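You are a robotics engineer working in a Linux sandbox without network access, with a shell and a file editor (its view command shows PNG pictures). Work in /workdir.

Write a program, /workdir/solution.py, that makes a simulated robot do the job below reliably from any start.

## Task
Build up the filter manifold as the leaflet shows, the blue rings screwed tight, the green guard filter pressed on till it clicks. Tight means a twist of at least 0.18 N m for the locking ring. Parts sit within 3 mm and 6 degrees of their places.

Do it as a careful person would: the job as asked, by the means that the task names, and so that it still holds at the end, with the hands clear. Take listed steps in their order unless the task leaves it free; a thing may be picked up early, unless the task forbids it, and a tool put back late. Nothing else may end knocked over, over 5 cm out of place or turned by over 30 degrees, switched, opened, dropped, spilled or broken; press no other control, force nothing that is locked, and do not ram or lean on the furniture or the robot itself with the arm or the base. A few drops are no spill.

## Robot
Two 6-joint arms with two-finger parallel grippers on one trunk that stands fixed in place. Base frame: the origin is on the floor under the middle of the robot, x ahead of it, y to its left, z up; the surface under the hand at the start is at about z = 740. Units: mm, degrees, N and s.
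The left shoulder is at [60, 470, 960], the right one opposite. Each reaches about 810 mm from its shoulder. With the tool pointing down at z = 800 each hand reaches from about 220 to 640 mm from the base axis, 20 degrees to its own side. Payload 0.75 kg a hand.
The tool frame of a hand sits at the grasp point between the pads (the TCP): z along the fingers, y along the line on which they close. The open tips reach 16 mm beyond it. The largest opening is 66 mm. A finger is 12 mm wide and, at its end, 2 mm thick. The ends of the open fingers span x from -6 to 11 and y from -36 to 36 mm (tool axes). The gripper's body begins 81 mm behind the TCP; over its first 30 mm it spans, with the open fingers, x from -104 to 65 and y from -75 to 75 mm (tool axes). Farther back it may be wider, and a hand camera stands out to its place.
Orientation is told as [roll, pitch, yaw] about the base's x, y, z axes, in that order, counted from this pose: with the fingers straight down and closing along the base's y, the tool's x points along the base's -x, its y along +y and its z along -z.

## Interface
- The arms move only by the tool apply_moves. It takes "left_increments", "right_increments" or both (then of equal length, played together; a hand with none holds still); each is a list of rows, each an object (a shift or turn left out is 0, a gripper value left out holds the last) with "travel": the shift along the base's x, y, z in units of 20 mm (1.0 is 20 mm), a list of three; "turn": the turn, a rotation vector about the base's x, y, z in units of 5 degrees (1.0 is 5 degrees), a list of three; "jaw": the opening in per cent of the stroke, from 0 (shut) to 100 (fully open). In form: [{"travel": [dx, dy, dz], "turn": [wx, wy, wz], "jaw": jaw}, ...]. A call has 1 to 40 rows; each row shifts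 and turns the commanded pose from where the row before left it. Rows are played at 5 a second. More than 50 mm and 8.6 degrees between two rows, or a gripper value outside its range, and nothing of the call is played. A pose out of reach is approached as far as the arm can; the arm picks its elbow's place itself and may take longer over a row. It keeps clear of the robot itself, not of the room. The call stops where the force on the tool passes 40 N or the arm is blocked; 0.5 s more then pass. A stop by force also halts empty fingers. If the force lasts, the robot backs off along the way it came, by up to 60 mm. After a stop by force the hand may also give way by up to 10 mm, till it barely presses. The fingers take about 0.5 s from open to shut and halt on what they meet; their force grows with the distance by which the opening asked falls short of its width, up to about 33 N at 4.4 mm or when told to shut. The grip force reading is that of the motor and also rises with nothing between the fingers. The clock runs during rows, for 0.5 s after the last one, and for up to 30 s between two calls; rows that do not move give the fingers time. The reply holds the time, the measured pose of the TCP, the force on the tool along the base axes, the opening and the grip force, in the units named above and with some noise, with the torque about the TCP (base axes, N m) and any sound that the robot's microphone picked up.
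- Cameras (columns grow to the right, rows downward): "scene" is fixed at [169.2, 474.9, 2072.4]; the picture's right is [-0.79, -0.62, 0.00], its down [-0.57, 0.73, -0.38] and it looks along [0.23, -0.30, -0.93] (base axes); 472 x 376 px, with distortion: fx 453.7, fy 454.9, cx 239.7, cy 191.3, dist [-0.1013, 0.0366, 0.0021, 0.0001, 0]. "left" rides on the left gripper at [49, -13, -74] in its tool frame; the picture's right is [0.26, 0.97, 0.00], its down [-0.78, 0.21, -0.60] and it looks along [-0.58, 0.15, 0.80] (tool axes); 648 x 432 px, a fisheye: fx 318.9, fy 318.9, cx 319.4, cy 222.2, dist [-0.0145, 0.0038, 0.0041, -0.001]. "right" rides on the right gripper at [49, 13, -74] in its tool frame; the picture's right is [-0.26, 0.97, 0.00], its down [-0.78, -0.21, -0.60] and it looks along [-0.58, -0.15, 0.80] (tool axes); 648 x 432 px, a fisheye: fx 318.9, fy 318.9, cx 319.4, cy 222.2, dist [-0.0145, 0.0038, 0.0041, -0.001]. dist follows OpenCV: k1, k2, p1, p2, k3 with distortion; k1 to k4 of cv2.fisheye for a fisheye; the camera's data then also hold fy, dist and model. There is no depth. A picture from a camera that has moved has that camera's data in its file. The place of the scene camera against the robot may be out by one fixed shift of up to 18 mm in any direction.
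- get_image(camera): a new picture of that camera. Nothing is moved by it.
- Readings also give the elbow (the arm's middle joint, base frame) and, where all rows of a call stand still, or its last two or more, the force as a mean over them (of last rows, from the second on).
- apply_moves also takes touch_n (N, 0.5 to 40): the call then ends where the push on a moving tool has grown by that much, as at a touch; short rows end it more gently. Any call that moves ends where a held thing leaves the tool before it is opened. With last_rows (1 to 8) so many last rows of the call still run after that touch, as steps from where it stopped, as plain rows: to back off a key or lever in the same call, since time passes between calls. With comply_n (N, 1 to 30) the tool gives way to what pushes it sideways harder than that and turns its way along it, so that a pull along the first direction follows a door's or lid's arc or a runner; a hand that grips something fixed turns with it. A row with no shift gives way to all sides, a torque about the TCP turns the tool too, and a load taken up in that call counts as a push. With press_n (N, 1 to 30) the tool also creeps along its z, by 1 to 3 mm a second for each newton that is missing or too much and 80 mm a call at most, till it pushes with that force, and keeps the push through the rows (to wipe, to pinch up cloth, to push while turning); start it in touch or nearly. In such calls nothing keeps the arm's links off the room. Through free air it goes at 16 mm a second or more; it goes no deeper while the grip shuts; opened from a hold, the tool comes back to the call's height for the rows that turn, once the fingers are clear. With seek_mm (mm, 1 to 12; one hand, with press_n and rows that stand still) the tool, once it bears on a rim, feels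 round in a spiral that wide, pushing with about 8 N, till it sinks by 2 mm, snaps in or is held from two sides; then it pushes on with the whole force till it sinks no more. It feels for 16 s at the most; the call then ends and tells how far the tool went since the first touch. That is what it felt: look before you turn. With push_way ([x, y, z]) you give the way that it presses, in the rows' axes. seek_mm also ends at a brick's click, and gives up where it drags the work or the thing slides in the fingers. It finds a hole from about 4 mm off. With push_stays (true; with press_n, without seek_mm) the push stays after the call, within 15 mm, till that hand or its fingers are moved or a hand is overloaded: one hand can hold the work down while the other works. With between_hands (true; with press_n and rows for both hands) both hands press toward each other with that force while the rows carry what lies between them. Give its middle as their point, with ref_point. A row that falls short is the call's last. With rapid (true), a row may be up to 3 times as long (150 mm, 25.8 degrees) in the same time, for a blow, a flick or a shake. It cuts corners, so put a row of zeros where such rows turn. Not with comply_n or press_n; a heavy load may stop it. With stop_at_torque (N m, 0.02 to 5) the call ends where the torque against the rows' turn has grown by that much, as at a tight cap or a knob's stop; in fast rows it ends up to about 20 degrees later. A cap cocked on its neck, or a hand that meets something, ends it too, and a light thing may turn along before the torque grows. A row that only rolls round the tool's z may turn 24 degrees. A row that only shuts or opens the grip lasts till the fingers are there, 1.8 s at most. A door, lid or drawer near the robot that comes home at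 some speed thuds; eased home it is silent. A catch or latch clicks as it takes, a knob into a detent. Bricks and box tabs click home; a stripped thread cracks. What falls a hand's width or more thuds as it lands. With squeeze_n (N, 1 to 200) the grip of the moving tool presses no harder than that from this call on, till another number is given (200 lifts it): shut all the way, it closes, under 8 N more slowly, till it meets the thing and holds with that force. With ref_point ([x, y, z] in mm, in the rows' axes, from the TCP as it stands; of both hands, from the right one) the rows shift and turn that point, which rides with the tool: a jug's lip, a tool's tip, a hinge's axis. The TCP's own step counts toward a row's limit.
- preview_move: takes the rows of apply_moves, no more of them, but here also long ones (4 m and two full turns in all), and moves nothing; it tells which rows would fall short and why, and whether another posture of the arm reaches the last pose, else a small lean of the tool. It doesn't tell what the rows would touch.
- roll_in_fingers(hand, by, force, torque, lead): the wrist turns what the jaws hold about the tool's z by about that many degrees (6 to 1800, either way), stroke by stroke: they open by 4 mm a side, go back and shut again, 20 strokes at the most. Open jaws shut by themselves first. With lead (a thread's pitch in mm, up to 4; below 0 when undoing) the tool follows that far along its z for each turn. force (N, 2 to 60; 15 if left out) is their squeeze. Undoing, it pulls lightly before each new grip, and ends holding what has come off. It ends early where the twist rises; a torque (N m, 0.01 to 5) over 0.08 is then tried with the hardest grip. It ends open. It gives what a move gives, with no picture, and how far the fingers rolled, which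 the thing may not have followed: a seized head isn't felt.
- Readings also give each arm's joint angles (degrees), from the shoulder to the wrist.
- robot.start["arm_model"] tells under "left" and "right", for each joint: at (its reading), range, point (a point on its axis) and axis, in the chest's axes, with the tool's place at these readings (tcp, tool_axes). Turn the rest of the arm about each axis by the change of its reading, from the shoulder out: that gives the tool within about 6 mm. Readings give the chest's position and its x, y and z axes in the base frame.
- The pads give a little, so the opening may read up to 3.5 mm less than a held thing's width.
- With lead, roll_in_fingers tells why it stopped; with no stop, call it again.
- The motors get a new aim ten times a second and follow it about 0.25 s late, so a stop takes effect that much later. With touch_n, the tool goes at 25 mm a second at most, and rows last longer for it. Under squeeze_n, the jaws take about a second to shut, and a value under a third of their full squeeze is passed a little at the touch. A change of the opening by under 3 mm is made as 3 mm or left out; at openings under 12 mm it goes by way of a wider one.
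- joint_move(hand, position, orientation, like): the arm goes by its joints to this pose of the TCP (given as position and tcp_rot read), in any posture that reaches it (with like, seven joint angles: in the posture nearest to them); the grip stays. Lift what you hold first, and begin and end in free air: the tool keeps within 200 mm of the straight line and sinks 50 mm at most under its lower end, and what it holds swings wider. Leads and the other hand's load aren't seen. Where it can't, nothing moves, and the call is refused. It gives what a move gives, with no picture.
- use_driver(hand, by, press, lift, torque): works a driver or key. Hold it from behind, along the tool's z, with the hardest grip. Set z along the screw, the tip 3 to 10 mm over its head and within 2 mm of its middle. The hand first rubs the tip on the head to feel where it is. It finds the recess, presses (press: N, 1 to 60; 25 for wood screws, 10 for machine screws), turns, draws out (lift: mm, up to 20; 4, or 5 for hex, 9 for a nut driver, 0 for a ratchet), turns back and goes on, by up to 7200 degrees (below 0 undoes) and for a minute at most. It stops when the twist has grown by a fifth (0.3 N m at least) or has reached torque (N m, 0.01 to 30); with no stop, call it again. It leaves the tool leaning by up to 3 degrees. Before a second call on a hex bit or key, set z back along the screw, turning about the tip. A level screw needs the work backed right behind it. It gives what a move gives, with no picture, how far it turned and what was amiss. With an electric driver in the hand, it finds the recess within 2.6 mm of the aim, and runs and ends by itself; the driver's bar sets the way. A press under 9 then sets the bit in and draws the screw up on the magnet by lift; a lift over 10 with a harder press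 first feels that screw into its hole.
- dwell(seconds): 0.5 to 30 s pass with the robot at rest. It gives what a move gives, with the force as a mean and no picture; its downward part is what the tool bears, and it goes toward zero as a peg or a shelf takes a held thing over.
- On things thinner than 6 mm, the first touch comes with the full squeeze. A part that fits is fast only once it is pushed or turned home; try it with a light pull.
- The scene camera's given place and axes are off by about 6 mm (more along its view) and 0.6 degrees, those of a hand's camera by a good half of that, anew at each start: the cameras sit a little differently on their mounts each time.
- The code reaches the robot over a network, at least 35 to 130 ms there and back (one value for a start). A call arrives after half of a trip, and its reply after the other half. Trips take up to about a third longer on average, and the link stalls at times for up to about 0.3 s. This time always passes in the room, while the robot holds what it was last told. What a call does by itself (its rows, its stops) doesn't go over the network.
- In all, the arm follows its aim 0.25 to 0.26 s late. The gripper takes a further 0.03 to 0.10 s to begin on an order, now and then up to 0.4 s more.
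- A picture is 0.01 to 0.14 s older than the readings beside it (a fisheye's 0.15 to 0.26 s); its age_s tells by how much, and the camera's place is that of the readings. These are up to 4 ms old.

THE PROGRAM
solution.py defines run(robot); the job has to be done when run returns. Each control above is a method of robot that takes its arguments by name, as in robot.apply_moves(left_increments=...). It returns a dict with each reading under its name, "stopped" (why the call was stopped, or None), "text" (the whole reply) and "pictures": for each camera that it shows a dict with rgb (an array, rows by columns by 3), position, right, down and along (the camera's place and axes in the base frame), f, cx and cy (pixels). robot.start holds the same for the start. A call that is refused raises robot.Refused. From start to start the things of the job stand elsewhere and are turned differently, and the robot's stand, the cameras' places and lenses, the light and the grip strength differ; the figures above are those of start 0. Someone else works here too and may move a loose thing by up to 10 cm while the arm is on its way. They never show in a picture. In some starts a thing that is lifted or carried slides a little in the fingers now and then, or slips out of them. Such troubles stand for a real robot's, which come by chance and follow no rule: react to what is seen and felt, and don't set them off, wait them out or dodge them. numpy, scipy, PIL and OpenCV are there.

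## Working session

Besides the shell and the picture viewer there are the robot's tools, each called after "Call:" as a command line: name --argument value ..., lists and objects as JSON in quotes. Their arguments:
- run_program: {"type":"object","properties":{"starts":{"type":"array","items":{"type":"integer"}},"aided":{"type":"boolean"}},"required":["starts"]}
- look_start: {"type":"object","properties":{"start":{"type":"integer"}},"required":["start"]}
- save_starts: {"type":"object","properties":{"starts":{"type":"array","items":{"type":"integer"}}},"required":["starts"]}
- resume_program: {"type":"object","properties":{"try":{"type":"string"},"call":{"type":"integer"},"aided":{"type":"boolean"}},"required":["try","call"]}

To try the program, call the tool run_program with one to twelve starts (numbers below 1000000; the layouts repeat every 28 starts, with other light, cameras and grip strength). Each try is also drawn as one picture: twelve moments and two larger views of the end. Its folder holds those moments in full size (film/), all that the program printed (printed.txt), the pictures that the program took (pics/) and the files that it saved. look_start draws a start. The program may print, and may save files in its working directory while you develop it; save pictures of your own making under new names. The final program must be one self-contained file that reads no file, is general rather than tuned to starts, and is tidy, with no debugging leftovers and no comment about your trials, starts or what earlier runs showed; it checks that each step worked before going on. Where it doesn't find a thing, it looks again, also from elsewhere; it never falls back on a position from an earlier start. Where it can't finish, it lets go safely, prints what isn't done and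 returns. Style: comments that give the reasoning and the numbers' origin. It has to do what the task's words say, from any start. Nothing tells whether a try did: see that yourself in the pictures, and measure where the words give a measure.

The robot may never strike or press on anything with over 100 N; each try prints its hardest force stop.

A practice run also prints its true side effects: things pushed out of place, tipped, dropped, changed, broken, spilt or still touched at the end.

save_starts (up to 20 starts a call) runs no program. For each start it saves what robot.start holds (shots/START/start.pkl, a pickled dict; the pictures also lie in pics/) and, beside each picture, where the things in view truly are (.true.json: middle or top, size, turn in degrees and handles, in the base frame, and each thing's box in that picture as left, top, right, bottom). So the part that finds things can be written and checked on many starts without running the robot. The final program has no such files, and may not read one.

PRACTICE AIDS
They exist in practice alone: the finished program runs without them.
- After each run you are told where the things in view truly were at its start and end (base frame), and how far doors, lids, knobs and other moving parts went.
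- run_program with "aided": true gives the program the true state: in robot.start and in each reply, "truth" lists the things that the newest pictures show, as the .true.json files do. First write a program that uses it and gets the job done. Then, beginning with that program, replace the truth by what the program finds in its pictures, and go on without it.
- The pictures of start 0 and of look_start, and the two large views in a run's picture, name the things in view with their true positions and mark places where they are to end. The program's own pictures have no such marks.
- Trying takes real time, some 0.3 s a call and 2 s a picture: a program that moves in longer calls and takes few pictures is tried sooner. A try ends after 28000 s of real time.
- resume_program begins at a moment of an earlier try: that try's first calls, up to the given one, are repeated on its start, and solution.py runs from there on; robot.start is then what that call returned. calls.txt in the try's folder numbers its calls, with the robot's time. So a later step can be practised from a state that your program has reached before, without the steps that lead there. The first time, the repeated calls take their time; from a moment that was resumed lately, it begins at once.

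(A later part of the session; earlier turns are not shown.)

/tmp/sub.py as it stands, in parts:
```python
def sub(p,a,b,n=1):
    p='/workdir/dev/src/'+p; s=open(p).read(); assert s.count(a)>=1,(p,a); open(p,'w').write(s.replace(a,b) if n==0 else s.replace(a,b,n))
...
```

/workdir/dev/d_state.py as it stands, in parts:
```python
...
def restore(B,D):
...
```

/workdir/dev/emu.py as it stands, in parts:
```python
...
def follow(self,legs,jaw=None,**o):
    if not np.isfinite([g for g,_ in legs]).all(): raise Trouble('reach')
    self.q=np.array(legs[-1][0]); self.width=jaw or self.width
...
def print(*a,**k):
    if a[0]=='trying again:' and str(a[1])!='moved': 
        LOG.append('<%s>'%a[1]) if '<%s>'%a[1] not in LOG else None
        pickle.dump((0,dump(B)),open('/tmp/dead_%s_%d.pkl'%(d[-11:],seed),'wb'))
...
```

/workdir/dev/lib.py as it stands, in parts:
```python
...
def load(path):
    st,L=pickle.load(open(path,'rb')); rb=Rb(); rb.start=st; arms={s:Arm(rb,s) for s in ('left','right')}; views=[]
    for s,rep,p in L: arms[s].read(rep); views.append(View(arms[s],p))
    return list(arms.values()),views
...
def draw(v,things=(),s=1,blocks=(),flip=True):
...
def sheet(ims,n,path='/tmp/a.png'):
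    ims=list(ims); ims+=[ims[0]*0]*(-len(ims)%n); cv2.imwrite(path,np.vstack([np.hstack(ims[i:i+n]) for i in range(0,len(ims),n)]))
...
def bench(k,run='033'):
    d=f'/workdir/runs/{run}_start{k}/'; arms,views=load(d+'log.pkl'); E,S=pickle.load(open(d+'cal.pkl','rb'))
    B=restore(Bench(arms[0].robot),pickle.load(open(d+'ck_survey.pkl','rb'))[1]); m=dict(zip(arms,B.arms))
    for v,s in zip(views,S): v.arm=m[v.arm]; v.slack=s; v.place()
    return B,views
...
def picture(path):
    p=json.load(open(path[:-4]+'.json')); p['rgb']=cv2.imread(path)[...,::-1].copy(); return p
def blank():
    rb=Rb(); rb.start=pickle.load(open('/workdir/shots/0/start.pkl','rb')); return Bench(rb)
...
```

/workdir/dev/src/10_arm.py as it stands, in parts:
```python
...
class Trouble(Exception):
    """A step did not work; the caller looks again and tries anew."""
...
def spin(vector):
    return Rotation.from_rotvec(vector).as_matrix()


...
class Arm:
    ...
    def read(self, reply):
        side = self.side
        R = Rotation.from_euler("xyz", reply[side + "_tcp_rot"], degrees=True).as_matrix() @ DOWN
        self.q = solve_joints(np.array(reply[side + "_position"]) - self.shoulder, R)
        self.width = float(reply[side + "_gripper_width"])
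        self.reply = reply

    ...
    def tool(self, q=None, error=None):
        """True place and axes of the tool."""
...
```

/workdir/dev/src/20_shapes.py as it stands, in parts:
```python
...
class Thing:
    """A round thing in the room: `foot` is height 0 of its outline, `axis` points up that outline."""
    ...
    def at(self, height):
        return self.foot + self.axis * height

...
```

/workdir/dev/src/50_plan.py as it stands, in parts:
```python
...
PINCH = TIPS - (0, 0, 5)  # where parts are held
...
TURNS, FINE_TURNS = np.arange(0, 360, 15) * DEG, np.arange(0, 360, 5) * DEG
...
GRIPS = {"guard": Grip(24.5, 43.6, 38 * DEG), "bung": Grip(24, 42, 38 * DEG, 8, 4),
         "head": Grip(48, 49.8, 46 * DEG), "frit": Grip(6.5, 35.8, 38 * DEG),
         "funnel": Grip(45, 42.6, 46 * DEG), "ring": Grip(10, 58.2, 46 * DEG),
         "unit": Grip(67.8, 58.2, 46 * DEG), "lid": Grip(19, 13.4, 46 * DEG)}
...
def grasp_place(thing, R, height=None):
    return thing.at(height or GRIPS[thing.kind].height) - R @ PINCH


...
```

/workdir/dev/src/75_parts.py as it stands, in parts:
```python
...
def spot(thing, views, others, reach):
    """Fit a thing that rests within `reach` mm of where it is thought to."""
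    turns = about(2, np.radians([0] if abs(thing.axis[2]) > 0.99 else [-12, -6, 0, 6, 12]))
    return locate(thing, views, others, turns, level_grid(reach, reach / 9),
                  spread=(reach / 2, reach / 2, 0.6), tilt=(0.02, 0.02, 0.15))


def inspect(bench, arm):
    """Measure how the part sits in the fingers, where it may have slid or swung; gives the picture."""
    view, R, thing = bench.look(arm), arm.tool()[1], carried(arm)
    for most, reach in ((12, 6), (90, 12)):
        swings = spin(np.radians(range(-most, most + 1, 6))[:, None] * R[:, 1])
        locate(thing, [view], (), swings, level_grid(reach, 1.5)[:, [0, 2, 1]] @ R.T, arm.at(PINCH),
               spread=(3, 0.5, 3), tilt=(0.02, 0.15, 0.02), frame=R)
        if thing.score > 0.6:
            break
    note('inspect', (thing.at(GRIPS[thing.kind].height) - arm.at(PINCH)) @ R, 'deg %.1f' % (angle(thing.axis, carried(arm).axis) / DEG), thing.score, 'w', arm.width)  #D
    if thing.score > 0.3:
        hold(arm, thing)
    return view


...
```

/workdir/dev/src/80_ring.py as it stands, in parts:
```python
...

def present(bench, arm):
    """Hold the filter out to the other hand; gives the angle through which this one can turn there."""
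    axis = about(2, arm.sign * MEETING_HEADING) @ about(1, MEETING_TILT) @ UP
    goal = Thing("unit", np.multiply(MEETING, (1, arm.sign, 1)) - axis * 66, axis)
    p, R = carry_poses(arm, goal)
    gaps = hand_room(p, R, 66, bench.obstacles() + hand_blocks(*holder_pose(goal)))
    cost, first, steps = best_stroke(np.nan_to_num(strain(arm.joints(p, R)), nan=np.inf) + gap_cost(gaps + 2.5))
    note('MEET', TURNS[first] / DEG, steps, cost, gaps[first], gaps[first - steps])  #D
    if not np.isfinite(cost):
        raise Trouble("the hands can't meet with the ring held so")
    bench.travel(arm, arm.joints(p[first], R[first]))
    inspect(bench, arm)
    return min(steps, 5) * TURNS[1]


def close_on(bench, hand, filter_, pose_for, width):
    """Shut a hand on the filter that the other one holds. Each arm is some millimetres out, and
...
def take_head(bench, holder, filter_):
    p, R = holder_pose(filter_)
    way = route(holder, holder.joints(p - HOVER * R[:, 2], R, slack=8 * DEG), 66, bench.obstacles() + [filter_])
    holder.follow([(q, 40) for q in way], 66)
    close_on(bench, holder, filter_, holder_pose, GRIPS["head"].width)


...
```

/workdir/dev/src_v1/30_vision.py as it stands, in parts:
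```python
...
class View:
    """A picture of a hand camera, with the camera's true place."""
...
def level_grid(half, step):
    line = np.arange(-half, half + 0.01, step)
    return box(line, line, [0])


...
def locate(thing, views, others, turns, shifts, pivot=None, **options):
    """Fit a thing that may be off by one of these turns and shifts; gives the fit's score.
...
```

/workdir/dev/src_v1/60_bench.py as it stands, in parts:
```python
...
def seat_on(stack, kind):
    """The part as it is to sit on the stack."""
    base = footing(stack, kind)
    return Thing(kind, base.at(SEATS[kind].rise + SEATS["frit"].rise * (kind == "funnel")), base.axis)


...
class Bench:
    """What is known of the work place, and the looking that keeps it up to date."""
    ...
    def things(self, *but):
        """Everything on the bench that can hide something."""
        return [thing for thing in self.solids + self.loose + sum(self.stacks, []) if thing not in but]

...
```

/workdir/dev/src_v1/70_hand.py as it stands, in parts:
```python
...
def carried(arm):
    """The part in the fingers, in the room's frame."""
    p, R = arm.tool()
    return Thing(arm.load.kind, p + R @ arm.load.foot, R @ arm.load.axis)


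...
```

```bash
cd /workdir/dev; sed -n 95,345p src/10_arm.py
```

```text
IDLE_TORQUE = np.array([0, -0.06, -0.03, 0, 0, 0])  # what it shows at rest, per N m on the shoulder
TRUST_FELT = np.array([0, 0.2, 0.2, 0, 0.3, 0])  # for the other joints it is too noisy
CUBE = np.array(list(itertools.product(np.linspace(-1, 1, 11), repeat=3)))
# Samples of the chance errors in a step: the command is rounded (0.4 mm), and friction varies.
JITTER = np.linalg.qr(np.random.default_rng(0).normal(size=(9, 9)))[0] * 3 * np.r_[[0.4] * 3, [0.12] * 6]
JITTER = np.vstack([JITTER, -JITTER])

# What the calibration finds for each arm, and the spread to expect of it (mm, rad, rad per N m).
ZERO, SHIFT, LEAN, FLEX = slice(0, 6), slice(6, 9), slice(9, 11), slice(11, 15)
LENS_SHIFT, LENS_TURN = slice(15, 18), slice(18, 21)
ERROR_SPREAD = np.r_[[2.5 * DEG] * 6, [4.0] * 3, [0.5 * DEG] * 2,
                     np.array([0.1, 0.1, 0.3, 0.4]) * DEG, 3.2, 2.0, 3.5, [0.25 * DEG] * 3]


def links(q):
    """Elbow, wrist and TCP (from the shoulder), the tool's axes and the joints' axes."""
    upper = about(2, q[..., 0]) @ about(1, q[..., 1])
    fore = upper @ about(1, q[..., 2] - np.pi / 2)
    rolled = fore @ about(0, q[..., 3])
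    hand = rolled @ about(1, q[..., 4]) @ about(0, q[..., 5])
    elbow = upper @ UPPER_ARM
    wrist = elbow + FOREARM * fore[..., 0]
    axes = np.stack([UP + 0 * elbow, upper[..., 1], upper[..., 1], fore[..., 0], rolled[..., 1],
                     hand[..., 0]], -2)
    return elbow, wrist, wrist + HAND * hand[..., 0], hand @ TOOL_IN_HAND, axes


def solve_joints(p, R):
    """Elbow-up joints for tool poses given from the shoulder; a straight arm beyond reach."""
    wrist = p - HAND * R[..., 2]
    d, upper = np.linalg.norm(wrist, axis=-1), np.linalg.norm(UPPER_ARM)
    crank = np.arctan2(UPPER_ARM[0], UPPER_ARM[2])
    rise = np.arccos(np.clip((upper ** 2 + d ** 2 - FOREARM ** 2) / (2 * upper * d), -1, 1))
    bend = np.arccos(np.clip((upper ** 2 + FOREARM ** 2 - d ** 2) / (2 * upper * FOREARM), -1, 1))
    waist = np.arctan2(wrist[..., 1], wrist[..., 0])
    shoulder = np.arctan2(np.hypot(wrist[..., 0], wrist[..., 1]), wrist[..., 2]) - rise - crank
    elbow = np.pi - bend + crank
    fore = about(2, waist) @ about(1, shoulder + elbow - np.pi / 2)
    M = np.swapaxes(fore, -1, -2) @ R @ TOOL_IN_HAND.T
    return np.stack([waist, shoulder, elbow, np.arctan2(M[..., 1, 0], -M[..., 2, 0]),
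                     np.arccos(np.clip(M[..., 0, 0], -1, 1)),
                     np.arctan2(M[..., 0, 1], M[..., 0, 2])], -1)


def weight_torques(q):
    """Rough torques (N m) of the arm's weight on shoulder, elbow, forearm roll and wrist pitch."""
    elbow, wrist, tcp, _, axes = links(q)
    hand = 9.0 * 0.45 * (tcp - wrist)  # about 9 N a link, near its middle
    fore = hand + 9.0 * 1.5 * (wrist - elbow)
    moments = np.stack([fore + 9.0 * 2.5 * elbow, fore, hand, hand], -2)
    return (np.cross(moments, -UP) * axes[..., 1:5, :]).sum(-1) / 1000


def friction(q):
    """How far each joint trails its command while it slides, measured by stepping the command.

    The shoulder's gear binds the more, the more weight it bears."""
    return np.array([0.16, 0.15 + 0.078 * abs(weight_torques(q)[0]), 0.47, 0.14, 0.19, 0.15]) * DEG


class Arm:
    """One arm. Joint values are always those that the motors read; poses are true ones."""

    def __init__(self, robot, side):
        self.robot, self.side = robot, side
        self.sign = 1 if side == "left" else -1
        self.shoulder = np.array([60.0, 470 * self.sign, 960])
        # The hand camera as the task gives it, with the digits that the pictures' data add.
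        self.lens = np.array([48.5, -12.85 * self.sign, -73.7])
        self.lens_axes = nearest_rotation(np.array([[0.2559 * self.sign, 0.9667, 0],
                                                    [-0.7759, 0.2053 * self.sign, -0.5966],
                                                    [-0.5767, 0.1528 * self.sign, 0.8025]]).T)
        self.error = np.zeros(len(ERROR_SPREAD))
        self.expected = self.error.copy()  # what is known of these before the parts are looked at
        self.lag = np.zeros(6)  # how far the command is thought to be ahead of each joint
        self.load = None  # the part in the fingers, in the tool's frame
        self.sounds = []
        self.other = None
        self.read(robot.start)

    def read(self, reply):
        side = self.side
        R = Rotation.from_euler("xyz", reply[side + "_tcp_rot"], degrees=True).as_matrix() @ DOWN
        self.q = solve_joints(np.array(reply[side + "_position"]) - self.shoulder, R)
        self.width = float(reply[side + "_gripper_width"])
        self.reply = reply

    def _base(self, error):
        return self.shoulder + error[SHIFT], spin([*error[LEAN], 0])

    def tool(self, q=None, error=None):
        """True place and axes of the tool."""
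        error = self.error if error is None else error
        q = (self.q if q is None else q) + error[ZERO]
        q[..., 1:5] += error[FLEX] * weight_torques(q)
        origin, lean = self._base(error)
        _, _, p, R, _ = links(q)
        return origin + p @ lean.T, lean @ R

    def camera(self, q, error=None):
        error = self.error if error is None else error
        p, R = self.tool(q, error)
        return (p + R @ (self.lens + error[LENS_SHIFT]),
                R @ spin(error[LENS_TURN]) @ self.lens_axes)

    def joints(self, p, R, slack=0.0):
        """Joint readings that put the tool truly there; NaN where the arm can't."""
        origin, lean = self._base(self.error)
        bent = solve_joints((p - origin) @ lean, lean.T @ R)
        q = bent.copy()
        for _ in range(2):
            q[..., 1:5] = bent[..., 1:5] - self.error[FLEX] * weight_torques(q)
        q -= self.error[ZERO]
        return np.where(((q >= LOWEST - slack) & (q <= HIGHEST + slack)).all(-1, keepdims=True), q, np.nan)

    def call(self, rows, **options):
        try:
            self.read(self.robot.apply_moves(**{self.side + "_increments": rows}, **options))
        except self.robot.Refused as refusal:
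            raise Trouble("a move was refused: %s" % refusal)
        command = self.other.q + self.other.lag  # it stays, even if the other arm has been pushed
        self.other.read(self.reply)
        self.other.lag = command - self.other.q
        self.sounds.append(str(self.reply.get("heard")))
        if self.load is not None and self.width < 0.55 * GRIPS[self.load.kind].width:
            kind, self.load = self.load.kind, None
            raise Trouble("the %s slipped out of the fingers" % kind)
        return self.reply

    def play(self, commands, turning=True, jaw=None, **options):
        """Take the command through these joint sets, one a row; gives why it stopped, if it did."""
        if not np.isfinite(commands).all():
            raise Trouble("out of the %s arm's reach" % self.side)
        way = [self.q + self.lag]
        for command in commands:  # a row may shift by 50 mm and turn by 8.6 degrees at most
            _, _, p, R, _ = links(np.array([way[-1], command]))
            count = max(np.linalg.norm(p[1] - p[0]) / 46, np.linalg.norm(spin_between(*R)) / (8 * DEG))
            way += list(np.linspace(way[-1], command, int(count) + 2)[1:])
        _, _, p, R, _ = links(np.array(way))
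        # The robot rounds each row's shift to 0.1 mm; rounding the sum keeps that from adding up.
        rows = [{"travel": (step / 20).tolist()} for step in np.diff(np.round(p - p[0], 1), axis=0)]
        for row, turn in zip(rows, spin_between(R[:-1], R[1:]) if turning else ()):
            row["turn"] = (turn / (5 * DEG)).tolist()
        if jaw is not None:
            rows[0]["jaw"] = float(np.clip(jaw / 0.66, 0, 100))
        for first in range(0, len(rows), 40):
            self.lag = np.zeros(6)  # a stop or a slip sets the command back to where the arm is
            stopped = self.call(rows[first:first + 40], **options)["stopped"]
            if stopped:
                return stopped
        self.lag = commands[-1] - self.q
        return None

    def follow(self, legs, jaw=None, rest=True, force=0.0, **options):
        """Go through (joints, mm per row) legs, the command leading each joint by its friction.

        To come to rest the lead is taken back at the end, so that no joint creeps on. With a
        force, the tool bears down with that on what it holds."""
        if not np.isfinite([goal for goal, _ in legs]).all():
            raise Trouble("out of the %s arm's reach" % self.side)
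        start, commands = self.q, []
        for goal, step in legs:
            _, _, p, R, _ = links(np.linspace(start, goal, 5))
            count = 4 * max(np.linalg.norm(np.diff(p, axis=0), axis=1).max() / step,
                            np.linalg.norm(spin_between(R[:-1], R[1:]), axis=1).max()
                            / (min(step, 18) * 0.36 * DEG))
            # The command's jitter does the last quarter of it.
            lead = 0.75 * np.clip((goal - start) / (0.3 * DEG), -1, 1) * friction(goal)
            lead += self.yielding(goal, PINCH, force)
            commands += list(np.linspace(start, goal, int(count) + 2)[1:] + lead)
            slid, start = np.abs(goal - start) > 1.2 * DEG, goal
        stopped = self.play(commands + [commands[-1]] * (1 + rest) + [start] * rest, jaw=jaw, **options)
        if stopped:
            raise Trouble("the %s arm was stopped: %s" % (self.side, stopped))
        if not force:
            # The arm's sag changes on the way, so the command is now best known from where the
            # joints that slid have come to rest, and from the torques.
            self.lag = np.clip(np.where(slid, lead * (not rest), self.lag), -friction(self.q), friction(self.q))
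            self.lag += 2.5 * TRUST_FELT * (self.felt() - self.lag)

    def nudge(self, point, way, force=0.0):
        """Move a point that rides with the tool by a short way, and bear down on it with this force.

        A joint only slides once its command is more than its friction away, and till then the
        others move the tool astray. So the shift of the command is chosen by what all the joints
        will make of it. It is not turned, which would more than double its jitter."""
        levers, band, was = self.levers(point), friction(self.q), self.q
        _, _, (here, p), (axes, R), _ = links(np.array([self.q, self.q + self.lag]))
        ahead = solve_joints(p + way + np.eye(4, 3, -1), R)
        wanted, per_mm = solve_joints(here + way, axes) - self.q, ahead[1:] - ahead[0]
        if not ahead[:, 2].min() > LOWEST[2] - 12 * DEG:
            raise Trouble("out of the %s arm's reach" % self.side)
        slack = ahead[0] - self.q - self.yielding(self.q, point, force)
        jitter, best = JITTER[:, :3] @ per_mm + JITTER[:, 3:] * band, (wanted - slack)[:3]
        for size in (2.0, 0.5, 0.12):
            shifts = (best + size * DEG * CUBE) @ np.linalg.inv(per_mm[:, :3])
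            pull = slack + (shifts @ per_mm)[:, None] + jitter
            slides = pull - 0.96 * np.clip(pull, -band, band)  # within its friction a joint creeps by 4 %
            misses = ((slides - wanted) @ levers * (1, 1, 0.5)) ** 2
            choice = shifts[(misses.sum(2).mean(1) + 0.002 * (shifts ** 2).sum(1)).argmin()]
            best = choice @ per_mm[:, :3]
        count = int(np.linalg.norm(way) / 8 + np.linalg.norm(choice) / 16) + 1
        stopped = self.play(solve_joints(p + np.linspace(0, way + choice, count + 1)[1:], R), turning=False)
        if stopped:
            raise Trouble("the %s arm was stopped: %s" % (self.side, stopped))
        if self.bearing() < 2:  # the tool is free, so the joints that slid trail by just their friction
            edge = np.where(np.abs(self.q - was) > 0.2 * DEG, np.sign(self.q - was) * band,
                            np.clip(self.lag, -band, band))
            self.lag += 0.5 * (edge - self.lag)
        self.lag += TRUST_FELT * (self.felt() - self.lag)

    def aim(self, command, step):
        """Take the command itself to these joints, whatever the arm does."""
        start = self.q + self.lag
        count = int(np.nan_to_num(np.linalg.norm(links(command)[2] - links(start)[2])) / step) + 2
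        return self.play(np.linspace(start, command, count)[1:])

    def at(self, point):
        """Where a point is that rides with the tool."""
        p, R = self.tool()
        return p + R @ point

    def levers(self, point):
        """How far such a point moves (mm) per radian of each joint."""
        p, R = self.tool(self.q + np.eye(7, 6, -1) * 1e-4)
        places = p + R @ point
        return (places[1:] - places[0]) / 1e-4

    def torques(self):
        """The joints' torques (N m) beyond the arm's weight, worked back from the force reading."""
        elbow, wrist, _, _, axes = links(self.q)
        arms = np.cross(axes, wrist - np.array([0 * elbow, 0 * elbow, elbow, wrist, wrist, wrist]))
        torques = -arms @ self.reply[self.side + "_contact_force"] / 1000 - axes @ self.reply[self.side + "_ft_torque"]
        return torques - IDLE_TORQUE * abs(weight_torques(self.q)[0])

    def felt(self):
        """How far each command is ahead of its joint, going by the torques."""
        torques, band = self.torques(), friction(self.q)
        rubbing = np.clip(torques / (FRICTION_SHOWN * STIFFNESS), -band, band)
        return rubbing + torques / STIFFNESS - FRICTION_SHOWN * rubbing

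    def bearing(self):
        """About the force (N) with which the tool bears down: the shoulder's torque beyond its friction."""
        beyond = self.torques()[1] - FRICTION_SHOWN * STIFFNESS[1] * friction(self.q)[1]
        return -1000 * beyond / self.levers(np.zeros(3))[1, 2]

    def yielding(self, q, point, force):
        """How far the joints give way when such a point bears down with this force."""
        p, R = self.tool(q + np.eye(7, 6, -1) * 1e-4)
        heights = (p + R @ point)[:, 2]
        return force * (heights[0] - heights[1:]) / 1e-4 / 1000 / STIFFNESS
```

```bash
cd /workdir/dev; sed -n 1,75p src/50_plan.py; cat d_run.py; cat ../runs/053_start124/printed.txt | tail -30
```

```text
# ----------------------------------------------------------------------------- planning

TIPS = np.array([3.0, 0, 16])  # the middle between the fingertips (tool frame)
PINCH = TIPS - (0, 0, 5)  # where parts are held
SLANTS = np.arange(-172.5, 181, 7.5) * DEG
TURNS, FINE_TURNS = np.arange(0, 360, 15) * DEG, np.arange(0, 360, 5) * DEG
HOVER = 65.0  # from this far back the hand camera shows a part whole, clear of the fingers
CRAMPED = 1.5  # mm of room, beyond what is asked to spare, that are too few for the wide opening

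# Where each part is taken: the height of the pinch on its outline, its width there, the most that
# the fingers may slant against its axis when it is fitted, the squeeze (N; 200 is the hardest
# grip) and by how much pads and part give under that. A bung goes oval under more than a light grip.
Grip = collections.namedtuple("Grip", "height width slant squeeze give", defaults=(200, 2))
GRIPS = {"guard": Grip(24.5, 43.6, 38 * DEG), "bung": Grip(24, 42, 38 * DEG, 8, 4),
         "head": Grip(48, 49.8, 46 * DEG), "frit": Grip(6.5, 35.8, 38 * DEG),
         "funnel": Grip(45, 42.6, 46 * DEG), "ring": Grip(10, 58.2, 46 * DEG),
         "unit": Grip(67.8, 58.2, 46 * DEG), "lid": Grip(19, 13.4, 46 * DEG)}

# The gripper's body as seen by the other hand (tool frame): rails, the two cameras, the wrist.
BODY = [((-32, 32), (-75, 75), (-115, -81)), ((-107, -30), (-26, 26), (-140, -85)),
        ((30, 68), (-32, 32), (-110, -70)), ((-38, 38), (-42, 42), (-230, -115))]
ROBOT = [box((-230, 182), (-600, 600), (760, 835)), box((-40, 135), (395, 545), (835, 990)),
         box((-40, 135), (-545, -395), (835, 990))]


def opening(kind, cramped=False):
    return min(66.0, GRIPS[kind].width + (9 if cramped else 18))


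@functools.lru_cache(None)
def hand_points(width):
    """Points on the hand, and the extra room (mm) that each asks for: more far from the tips."""
    points = []
    for z in (16.1, 10, 3, -5, -14, -24, -34, -44, -52, -66):
        x0, x1, y0, y1 = (np.interp(-z, -FINGER[[0, 1, 3, 4], 0], FINGER[[0, 1, 3, 4], k]) for k in range(1, 5))
        across = np.linspace(x0, x1, int((x1 - x0) / 11) + 2)
        points += [box(across, side * (width / 2 + np.array([y0, y1])), [z]) for side in (-1, 1)]
    for solid in BODY:
        grid = box(*(np.linspace(low, high, int((high - low) / 24) + 2) for low, high in solid))
        points.append(grid[np.isclose(grid[..., None], solid).any((1, 2))])
    points = np.vstack(points)
    return points, np.interp(-points[:, 2], (0, 70), (0, 7))


def room(X, spare, obstacles, most=30.0, floor=TABLE - 4):
    """The least gap between each set of points (..., n, 3) and the bench or the obstacles.

    The bench counts as 4 mm lower, as its height is well known and touching it does no harm."""
    flat = X.reshape(-1, 3)
    x, y, z = columns = np.ascontiguousarray(flat.T, np.float32)
    gaps, least, greatest = flat[:, 2] - floor, columns.min(1), columns.max(1)
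    for obstacle in obstacles:
        skin = obstacle.skin
        low, high = np.float32(skin.min(0) - most - 8), np.float32(skin.max(0) + most + 8)
        if (low < greatest).all() and (high > least).all():
            near = np.flatnonzero((z < high[2]) & (x > low[0]) & (x < high[0]) & (y > low[1]) & (y < high[1]))
            gaps[near] = np.minimum(gaps[near], obstacle.gap(flat[near]))
    return np.minimum((gaps.reshape(X.shape[:-1]) - spare).min(-1), most)


def hand_room(p, R, width, obstacles, load=None, care=1.0, **limits):
    """The gap round the hand in these poses, with the points of a load (tool frame)."""
    points, spare = hand_points(round(width))
    spare = care * spare
    if load is not None:
        points, spare = np.vstack([points, load]), np.r_[spare, np.zeros(len(load))]
    return room(p[..., None, :] + points @ np.swapaxes(R, -1, -2), spare, obstacles, **limits)


def strain(q):
    """How awkward a posture is: near or past the joints' ends, far from those of the calibration,
    or stretched out, where each millimetre takes the elbow a long way and it sticks."""
    margin = np.minimum(q - LOWEST, HIGHEST - q) / DEG
    return ((2 * np.maximum(0, 1 - margin / 14) ** 2 + 6 * np.maximum(0, -margin)).sum(-1)
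            + (np.maximum(0, 62 - q[..., 2] / DEG) / 14) ** 2
import sys
np.set_printoptions(precision=1,suppress=True,linewidth=200)
class Proxy:
    def __init__(s,robot,n=0): s.r=robot; s.n=n; s.start=robot.start; s.Refused=robot.Refused; s.t=0; s.log=[]; s.B=None
    def __getattr__(s,k):
        f=getattr(s.r,k)
        def g(**kw):
            if k=='get_image' and s.B is not None and s.B.origin is not None: pickle.dump((s.n+1,kw['camera'],sys._getframe(2).f_code.co_name,dump(s.B)),open('looks.pkl','ab'))
            rep=f(**kw); s.n+=1; s.t=rep.get('time',s.t); s.log.append((s.n,k,kw,{a:b for a,b in rep.items() if a not in('pictures','text')})); return rep
        return g
def checkpoint(B,name):
    B.arms[0].read(B.robot.dwell(seconds=0.5)); pickle.dump((B.robot.n,dump(B)),open(f'ck_{name}.pkl','wb')); print('CHECK',name,B.robot.n,'t',B.robot.t,'cpu %.0f'%time.process_time())
def begin(robot):
    if STATE:
        n,D=pickle.loads(zlib.decompress(base64.b64decode(STATE))); return restore(Bench(Proxy(robot,n)),D)
    return Bench(Proxy(robot))
def draw(v,things=(),others=(),s=2):
    im=cv2.resize(v.rgb[...,::-1],None,fx=s,fy=s,interpolation=cv2.INTER_CUBIC)
    for t in things:
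        m=v.match(t,list(things)+list(others),2)
        if m:
            for u in v.project(m[0]): cv2.circle(im,tuple(np.round(((u+.5)*s-.5)*16).astype(int)),12,(0,255,255) if t.kind not in('lid','frit','funnel') else (255,0,255),-1,shift=4)
    return im[::-1,::-1].copy()
def shot(B,v,things,name):
    cv2.imwrite(f'v{B.robot.n:04d}_{name}.jpg',draw(v,things,B.things()))
def tell(arm,tag=''):
    r=arm.reply; s=arm.side; txt=r['text']; i=txt.find('time:')
    print('  ',tag,'p',arm.tool()[0],'F',np.array(r[s+'_contact_force']),'T',r[s+'_ft_torque'],'w',arm.width,r[s+'_gripper_force'],r['stopped'],{k:v for k,v in r.items() if not k.startswith(('left','right','chest','text','time','pictures','stopped','truth'))},txt[:i].replace('\n',' ')[:400])
def rel(arm,d):
    s=np.array([-np.sin(arm.q[0]),np.cos(arm.q[0]),0]); return np.array([d@np.cross(s,UP),d@s,d[2]])
def say(arm,off,point): print('(%.1f %.1f %.1f|%.0f)'%(*rel(arm,-off),arm.bearing()),end='')
def note(*a,end='\n'):
    f=lambda x:'%.2f'%x if isinstance(x,(float,np.floating)) else '['+' '.join(map(f,x))+']' if isinstance(x,list) else str(x)
    print(*map(f,a),end=end)
def progress(B,step):
    if B.robot.n==B.robot.__dict__.get('last'): return
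    B.robot.last=B.robot.n
    pickle.dump(B.robot.log,open('calls.pkl','wb'))
    pickle.dump((B.robot.n,dump(B)),open(f'ck_{B.robot.n}.pkl','wb')); print('== DONE',step[0].__name__,*[a for a in step[1:] if isinstance(a,str)],'call',B.robot.n,'t',B.robot.t,'cpu %.0f'%time.process_time(),flush=True)
trying again: the head slipped out of the fingers
trying again: the fingers missed the ring
trying again: no hand can take a bung to its place
trying again: the lid did not go home
trying again: the lid did not go home
not done: 1 bung(s) not fitted, 1 head(s) not fitted, 1 frit(s) not fitted, 1 funnel(s) not fitted, 1 ring(s) not fitted, 1 lid(s) not fitted, 1 ring(s) not tight
```

```bash
cd /workdir/dev; sed -n 95,240p src/30_vision.py; sed -n 75,192p src/50_plan.py
```

```text
        return self.grains[blur]

    def brightness(self, X):
        """At those of the points that show."""
        columns, rows = np.int32(self.project(X[self.shows(X)]).round()).T
        return self.smooth[rows, columns].mean(1)

    def blobs(self, kind):
        """Patches of the kind's colour: (pixel, place, size against the thing's, wholly seen)."""
        low, high, least = COLOURS[kind]
        hue, saturation, value = cv2.split(cv2.cvtColor(self.smooth, cv2.COLOR_RGB2HSV))
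        mask = ((hue.astype(int) - low) % 180 <= high - low) & (saturation >= least) & (value > 45)
        mask = cv2.morphologyEx(mask.astype(np.uint8), cv2.MORPH_CLOSE, np.ones((3, 3))) & self.free
        inner, shape, found = cv2.erode(self.free, np.ones((5, 5))), SHAPES[kind], []
        for line in cv2.findContours(mask, cv2.RETR_EXTERNAL, cv2.CHAIN_APPROX_NONE)[0]:
            hull = cv2.moments(cv2.convexHull(line))
            if hull["m00"] > 60:
                pixel = np.array([hull["m10"], hull["m01"]]) / hull["m00"]
                place = self.on_level(pixel, TABLE + shape.middle)
                size = np.sqrt(hull["m00"] / np.pi) / self.focal[0] * np.linalg.norm(place - self.eye)
                if on_bench(place):
                    found.append((pixel, place, size / shape.radius,
                                  inner[line[:, 0, 1], line[:, 0, 0]].all()))
        return found

    def match(self, thing, others, reach):
        """Look for the thing's edges within `reach` px across where they should be.

        Gives the edge points, how their pixels move across the edge per mm, the offsets found
        and how far each is to be trusted."""
        X, T = thing.edges(self.eye)
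        seen = self.shows(X)
        way = unit(thing.middle - self.eye)
        for other in others:
            d = other.middle - self.eye
            if (other is not thing and seen.any()
                    and np.linalg.norm(np.cross(d, way)) < other.size + thing.size):
                seen[seen] = ~other.hides(self.eye, X[seen])
        if seen.sum() < 8:
            return None
        X, T = X[seen], T[seen]
        slopes = self.slopes(X)
        along = unit(np.einsum("nij,nj->ni", slopes, T))
        across = along[:, ::-1] * (-1, 1)
        steps = np.arange(-reach - 1, reach + 1.01, 0.5)
        line = self.project(X)[:, None] + across[:, None] * steps[:, None]
        # Three lines side by side: an edge that runs another way fades in their mean.
        colours = sum(cv2.remap(self.smooth, (line + along[:, None] * s).astype(np.float32), None,
                                cv2.INTER_CUBIC) / 3 for s in (-1.5, 0, 1.5))
        rise = np.linalg.norm(colours[:, 2:] - colours[:, :-2], axis=2)
        before, at, after, steps = rise[:, :-2], rise[:, 1:-1], rise[:, 2:], steps[2:-2]
        merit = np.sqrt(at) * np.exp(-0.5 * (steps / (0.8 * reach)) ** 2) * (at >= before) * (at >= after)
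        best = np.arange(len(X)), merit.argmax(1)
        offset = steps[best[1]] + np.clip(0.25 * (after - before)[best]
                                          / ((2 * at - before - after)[best] + 1e-3), -0.3, 0.3)
        trust = np.clip((at[best] - 2.5) / 6, 0, 1) * (merit[best] > 0)
        return X, np.einsum("ni,nij->nj", across, slopes), offset, trust


def on_bench(place):
    """Within the arms' reach in front of the robot."""
    return 180 < place[0] < 860 and abs(place[1]) < 660


def views_of(places, views, count):
    """For each place the nearest views that show it, those that show all round it first."""
    probes = np.reshape(places, (-1, 1, 3)) + [(0, 0, 0), (22, 0, 0), (-22, 0, 0), (0, 22, 0), (0, -22, 0)]
    far = np.array([np.linalg.norm(probes[:, 0] - view.eye, axis=1)
                    / (view.shows(probes).mean(1) + 0.01) ** 2 for view in views]).T
    return [[views[i] for i in row.argsort()[:count] if row[i] < 750] for row in far]


def slide(things, views, offsets, blur=1.0, count=48):
    """How well the pictures' edges agree with each thing at each offset (0 to 1).

    Offsets beyond 25 mm are rough, as the picture is taken to move in step with them."""
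    agreeing, shown = 0, count / 2  # so that a few points can't score high by chance
    for view in views:
        edges = [np.hstack(thing.edges(view.eye)) for thing in things]
        X, T = np.hsplit(np.vstack([rows[np.arange(count) * len(rows) // count] for rows in edges]), 2)
        slopes = view.slopes(X).astype(np.float32)
        x, y = unit(np.einsum("nij,nj->ni", slopes, T)).T
        pixels = (np.float32(offsets) @ slopes.reshape(-1, 3).T).reshape(len(offsets), -1, 2) + view.project(X)
        grain = cv2.remap(view.grain(blur), pixels, None, cv2.INTER_NEAREST, borderValue=(100, 100, 100))
        wanted = np.zeros((len(X), 3, 2), np.float32)
        wanted[:, 0, 0], wanted[:, 1, 0], wanted[:, 2, 1] = y * y - x * x, -2 * x * y, 1
        wanted = wanted.reshape(len(things), -1, 2)
        sums = np.float32(grain.reshape(len(offsets), len(things), -1).swapaxes(0, 1)) @ wanted / 100
        sums -= wanted.sum(1, keepdims=True)
        agreeing, shown = agreeing + sums[..., 0], shown + sums[..., 1]
    return agreeing / shown


def level_grid(half, step):
    line = np.arange(-half, half + 0.01, step)
    return box(line, line, [0])


def fit(thing, views, others=(), spread=(10, 10, 10), tilt=0.2, reaches=(5, 3, 2, 2), frame=np.eye(3)):
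    """Move the thing till its edges lie on those in the pictures; gives the share that do.

    `spread` (mm along the frame's axes) and `tilt` (rad about them) say how sure its present
    pose is."""
    weights = 1 / np.r_[spread, np.broadcast_to(tilt, 3)] ** 2
    both = np.kron(np.eye(2), frame)
    prior, moved = both @ np.diag(weights) @ both.T, np.zeros(6)
    agreeing = count = 0
    for reach in reaches:
        H, g, agreeing, count = prior.copy(), -prior @ moved, 0, 8
        for view in views:
            # From nearer than 150 mm the outline's own errors outweigh those of the picture.
            zoom = max(1, 150 / np.linalg.norm(thing.middle - view.eye))
            matched = view.match(thing, others, reach * zoom)
            if matched is not None:
                X, slope, offset, trust = matched
                A, offset = np.c_[slope, np.cross(X - thing.middle, slope)] / zoom, offset / zoom
                # The errors of neighbouring points are alike, so a view counts as 30 at most.
                w = trust / (1 + (offset / (0.45 * reach)) ** 2) ** 2 * min(1, 30 / len(X)) / 0.4 ** 2
                H += A.T @ (A * w[:, None])
                g += A.T @ (w * offset)
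                agreeing += (trust * np.exp(-0.5 * (offset / 0.8) ** 2)).sum()
                count += len(X)
        step = np.linalg.solve(H, g)
        thing.move(step[:3], spin(step[3:]))
        moved += step
    thing.score, thing.seen = agreeing / count, count - 8
    return thing.score


def locate(thing, views, others, turns, shifts, pivot=None, **options):
    """Fit a thing that may be off by one of these turns and shifts; gives the fit's score.

    The likeliest few are fitted as rivals. The pose it was thought to have wins a near tie, the
    more so against a tilted one, in which two rims may both lie on one edge of the picture."""
    pivot = thing.middle if pivot is None else pivot
    guesses = [Thing(thing.kind, pivot + turn @ (thing.foot - pivot), turn @ thing.axis) for turn in turns]
    spacing = np.linalg.norm(shifts[1] - shifts[0]) * views[0].focal[0] / np.linalg.norm(pivot - views[0].eye)  # px
    scores, rivals = slide(guesses, views, shifts, max(1, round(0.45 * spacing))), [thing.copy()]
    for i in np.argsort(-scores.max(1))[:4]:
        guesses[i].move(shifts[scores[i].argmax()])
        rivals.append(guesses[i])
    merits = [fit(rival, views, others, **options) + 0.03 * (rival is rivals[0])
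              - min(0.35 * angle(rival.axis, thing.axis), 0.12) for rival in rivals]
    best = rivals[np.argmax(merits)]
    thing.foot, thing.axis, thing.score, thing.seen = best.foot, best.axis, best.score, best.seen
    return best.score
            + (np.maximum(0, 62 - q[..., 2] / DEG) / 14) ** 2
            + (q[..., 3] / (70 * DEG)) ** 2 + (q[..., 5] / (120 * DEG)) ** 2)


def gap_cost(gap):
    return np.where(gap > 0.5, 24 / (np.abs(gap) + 1) ** 1.3 - 0.4, np.inf)


def pose_costs(arm, p, R, kind, obstacles, rise=45.0):
    """What it costs to handle a part in these tool poses; infinite where the hand can't get in and out.

    The open hand comes and goes along its fingers, the laden one from `rise` mm above. Where
    it is cramped, a narrower opening and less room to spare will do, at a price."""
    back = R[..., 2]
    ways = np.stack([p, p - HOVER * back, p + UP * rise, p - 0.4 * HOVER * back, p + UP * rise / 2])
    costs = strain(arm.joints(ways[:3], np.stack([R] * 3), slack=3.5 * DEG)).max(0) + 4 * (1 + back[..., 2]) ** 2
    good = np.isfinite(costs) & (back[..., 2] < -np.cos(63 * DEG))
    costs[~good] = np.inf
    if good.any():
        ways, R = ways[:, good], R[good]
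        gap = hand_room(ways, R, opening(kind), obstacles, most=14).min(0)
        extra, cramped = gap_cost(gap), (gap > -9) & (gap <= CRAMPED)
        if cramped.any():
            gap = hand_room(ways[:, cramped], R[cramped], opening(kind, True), obstacles, care=0.4, most=10).min(0)
            extra[cramped] = 7 + gap_cost(gap)
        costs[good] += extra
    return costs


def jaw_for(p, R, kind, obstacles):
    return opening(kind, hand_room(np.array([p, p - 0.4 * HOVER * R[:, 2]]), np.array([R, R]), opening(kind),
                                   obstacles).min() <= CRAMPED)


def grasp_axes(axis, slant=SLANTS[:, None], turn=TURNS):
    """Tool axes that pinch a thing across its axis, slanted against it and turned about it."""
    return frame_of(axis) @ about(2, turn) @ about(1, -slant) @ DOWN


def grasp_place(thing, R, height=None):
    return thing.at(height or GRIPS[thing.kind].height) - R @ PINCH


def grasp_costs(arm, thing, obstacles, rise=45.0, turns=TURNS):
    """Costs by slant and turn."""
    R = grasp_axes(thing.axis, turn=turns)
    return pose_costs(arm, grasp_place(thing, R), R, thing.kind, obstacles, rise)


def best_stroke(costs):
    """(cost, first index, steps) of the best clockwise sweep through these costs by turn."""
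    return min((costs[np.arange(first - steps, first + 1)].max() + 30 / steps, first, steps)
               for first in range(len(TURNS)) for steps in range(1, 9))


def hand_blocks(p, R):
    """An open hand as an obstacle for the other."""
    return [Block(p + corners @ R.T)
            for corners in [box(*solid) for solid in BODY] + [block.corners for block in finger_blocks(66)]]


def route(arm, goal, width, obstacles, load=None):
    """Joint waypoints to the goal: straight if that is clear, else by way of a pose above or
    behind each end. Nothing may pass between empty fingers, as they may be closing."""
    ends = np.array([arm.q, goal])
    if load is None:
        load = box([TIPS[0]], np.linspace(-width, width, 7) / 2, (16, 3, -14))
    places, axes = arm.tool(ends)
    at_ends = hand_room(places, axes, width, obstacles, load)

    def leg(a, b):
        """Its length, the room that it lacks (mm), and whether it would touch something."""
        p, R = arm.tool(np.linspace(a, b, int(np.abs(b - a).max() / (2.5 * DEG)) + 3))
        gaps, far = hand_room(p, R, width, obstacles, load), np.linalg.norm(p[:, None] - places, axis=2)
        # The arm cuts corners and trails by up to 20 mm; near the ends there may be less room.
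        lack = (np.minimum(22, (at_ends - 1 + 0.4 * far).min(1)) - gaps).max()
        return (np.linalg.norm(np.diff(p, axis=0), axis=1).sum(), max(lack, 0),
                (gaps < np.minimum(6, (at_ends - 5 + 0.1 * far).min(1))).any())

    exits = []
    for q, p, R in zip(ends, places, axes):
        steps = np.vstack([np.outer((40, 90, 150), UP), np.outer((50, 110), -R[:, 2])])
        outs = np.vstack([q - np.outer((0, 7, 14, 24, 36), np.eye(6)[1]) * DEG,
                          arm.joints(p + steps, np.array([R] * len(steps)))])
        exits.append([(out, *leg(q, out)) for out in outs if np.isfinite(out).all()])
    # A millimetre of room is worth 60 mm of way.
    offers = sorted(((one[1] + two[1] + 60 * max(one[2], two[2]), one, two) for one, two in itertools.product(*exits)
                     if not (one[3] or two[3])), key=lambda offer: offer[0])
    best, least = None, np.inf
    for cost, one, two in offers:
        if cost < least:
            _, lack, touches = leg(one[0], two[0])
            cost = one[1] + two[1] + 60 * max(one[2], two[2], lack)
            if cost < least and not touches:
                best, least = [ends[0], one[0], two[0], goal], cost
    if best is None:
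        raise Trouble("no clear way for the %s arm" % arm.side)
    note(' route', np.round(np.array([arm.tool(q)[0] - p for q, p in zip(best[1:3], places)]).ravel()), 'cost %.0f' % least) if least > 0 else None  #D
    return [b for a, b in zip(best, best[1:]) if np.abs(b - a).max() > 1e-6] or [goal]


def vantage(arm, point, distance, obstacles, shunned):
    """(cost, joints) of the best pose to see the point from, unlike the shunned eyes."""
    R = about(2, TURNS) @ about(1, -np.arange(-15, 50, 10)[:, None] * DEG) @ DOWN
    way = R @ unit(np.array([0, 0, 80.0]) - arm.lens)  # just below the fingertips in the picture
    eye = point - way * distance
    p = eye - R @ arm.lens
    q = arm.joints(p, R)
    costs = np.nan_to_num(strain(q) + 0.4 * np.abs(q - arm.q).sum(-1), nan=np.inf)
    for other in shunned:
        costs += 6 * np.maximum(0, 1 - angle(way, unit(point - other)) / (40 * DEG))
    good = np.isfinite(costs)
    if good.any():
        line = point - way[good][:, None] * np.arange(45, distance, 8)[:, None]
        costs[good] += (np.where(hand_room(p[good], R[good], 66, obstacles) > 18, 0, np.inf)
                        + 0.3 * np.maximum(0, 18 - room(line, 0, obstacles)))
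    best = np.unravel_index(costs.argmin(), costs.shape)
    return costs[best], q[best]
```

```bash
cd /workdir/dev; cat > /tmp/e.py <<'EOF'
exec(open('/tmp/sub.py').read())
sub('75_parts.py','''def inspect(bench, arm):
    """Measure how the part sits in the fingers, where it may have slid or swung; gives the picture."""
    view, R, thing = bench.look(arm), arm.tool()[1], carried(arm)
    for most, reach in ((12, 6), (90, 12)):
        swings = spin(np.radians(range(-most, most + 1, 6))[:, None] * R[:, 1])
        locate(thing, [view], (), swings, level_grid(reach, 1.5)[:, [0, 2, 1]] @ R.T, arm.at(PINCH),
               spread=(3, 0.5, 3), tilt=(0.02, 0.15, 0.02), frame=R)
        if thing.score > 0.6:
''','''def by_funnel(arm):
    """Whether a filter has slid off its ring, so that the fingers have shut on the narrower funnel."""
    return arm.load.kind == "unit" and arm.width < GRIPS["funnel"].width + 5


def inspect(bench, arm):
    """Measure how the part sits in the fingers, where it may have slid or swung; gives the picture."""
    view, R, guesses = bench.look(arm), arm.tool()[1], [carried(arm)]
    if by_funnel(arm):  # they may be anywhere along it
        axis = guesses[0].axis
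        guesses += [Thing("unit", arm.at(PINCH) - axis * height, axis) for height in range(78, 125, 9)]
    for most, reach in ((12, 6), (90, 12)):
        swings = spin(np.radians(range(-most, most + 1, 6))[:, None] * R[:, 1])
        thing = max(guesses, key=lambda guess: locate(
            guess, [view], (), swings, level_grid(reach, 1.5)[:, [0, 2, 1]] @ R.T, arm.at(PINCH),
            spread=(3, 0.5, 3), tilt=(0.02, 0.15, 0.02), frame=R))
        if thing.score > 0.6:
''')
sub('80_ring.py','''    """Hold the filter out to the other hand; gives the angle through which this one can turn there."""
    axis =''','''    """Hold the filter out to the other hand; gives the angle through which this one can turn there."""
    check_grip(arm)
    axis =''')
sub('80_ring.py','''    inspect(bench, arm)
    return min(steps, 5) * TURNS[1]
''','''    inspect(bench, arm)
    check_grip(arm)
    return min(steps, 5) * TURNS[1]
''')
sub('80_ring.py','''def present(bench, arm):''','''def check_grip(arm):
    """A filter that hangs by its funnel has to be set back and taken anew."""
    if by_funnel(arm):
        raise Trouble("the filter has slid in the fingers")


def present(bench, arm):''')
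sub('80_ring.py','''    holder.follow([(q, 40) for q in way], 66)
    close_on(''','''    holder.follow([(q, 40) for q in way], 66)
    check_grip(holder.other)
    close_on(''')
EOF
python3 /tmp/e.py
cat > /tmp/t.py <<'EOF'
exec(open('/workdir/dev/lib.py').read())
import time
d='/workdir/runs/053_start124/pics/'
n,D=pickle.load(open('/tmp/ck124.pkl','rb')); B=restore(blank(),D); L,R=B.arms
def look(self,arm):
    f=next(it); assert arm.side in f; v=View(arm,picture(f)); arm.q=v.q; return v
Bench.look=look
def note(*a,end='\n'): print(*a)
ims=[]
it=iter([d+'1015_right.png']); v=B.look(R); u=seat_on(B.stacks[0],'unit'); print(spot(u,[v],B.things(),9),u.foot,u.axis)
Rg=R.tool()[1]; R.load.foot,R.load.axis=(u.foot-grasp_place(u,Rg))@Rg,u.axis@Rg
R.width=42
for n in ('1021_right','1024_right'):
    it=iter([d+n+'.png']*2); v=B.look(R); t=time.time(); inspect(B,R); print(time.time()-t); ims.append(draw(v,[carried(R)])); print(carried(R).axis, R.load.axis, (R.at(PINCH)-carried(R).foot)@carried(R).axis, carried(R).foot)
sheet(ims,2,'/tmp/b.png')
EOF
python3 /tmp/t.py; cat lib.py | head -30
```

```text
0.6863007530846368 [490.16  -4.48 784.41] [-0. -0.  1.]
inspect [17.79 -0.21 28.83] deg 0.6 0.6220727553076143 w 42
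2.7563703060150146
[-0.02 -0.01  1.  ] [-0.49  0.01 -0.87] 101.65589874892054 [491.08  -4.06 787.11]
inspect [ 7.46  0.39 31.71] deg 20.2 0.5755343775670727 w 42
1.084263563156128
[ 0.37 -0.83  0.42] [-0.16  0.   -0.99] 100.29544414328937 [ 373.21  -40.01 1072.71]
import glob,pickle,time,sys,json,os
sys.path.insert(0,'/workdir/dev')
for f in sorted(glob.glob('/workdir/dev/src/[0-9]*.py')): exec(compile(open(f).read(),f,'exec'))
np.set_printoptions(precision=2,suppress=True,linewidth=200)
class Rb: pass
def load(path):
    st,L=pickle.load(open(path,'rb')); rb=Rb(); rb.start=st; arms={s:Arm(rb,s) for s in ('left','right')}; views=[]
    for s,rep,p in L: arms[s].read(rep); views.append(View(arms[s],p))
    return list(arms.values()),views
def truth(k):
    T={}
    for f in glob.glob(f'/workdir/shots/{k%28}/pics/*.true.json'):
        for e in json.load(open(f))['things']: T[tuple(e['centre'])]=e
    return [(e['name'].split()[-1].replace('disc','frit'),np.array(e['centre']),e.get('tilt')) for e in T.values()]
def draw(v,things=(),s=1,blocks=(),flip=True):
    im=cv2.resize(v.rgb[...,::-1],None,fx=s,fy=s,interpolation=cv2.INTER_CUBIC)
    def dots(U,col):
        for u in U: cv2.circle(im,tuple(np.round(((u+.5)*s-.5)*16).astype(int)),10,col,-1,shift=4)
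    for t in things:
        m=v.match(t,list(things)+list(blocks),2)
        if m: dots(v.project(m[0]),(0,255,255) if t.kind not in('lid','frit','funnel') else (255,0,255))
    for b in blocks:
        c=b.corners; on=np.abs(c@b.planes[:,:3].T+b.planes[:,3])<.05
        for i in range(len(c)):
            for j in range(i):
                if (on[i]&on[j]).sum()>=2:
                    X=np.linspace(c[i],c[j],int(np.linalg.norm(c[i]-c[j])/3)+2); X=X[v.shows(X)]; dots(v.project(X),(0,255,0))
    return im[::-1,::-1].copy() if flip else im
def sheet(ims,n,path='/tmp/a.png'):
    ims=list(ims); ims+=[ims[0]*0]*(-len(ims)%n); cv2.imwrite(path,np.vstack([np.hstack(ims[i:i+n]) for i in range(0,len(ims),n)]))
```

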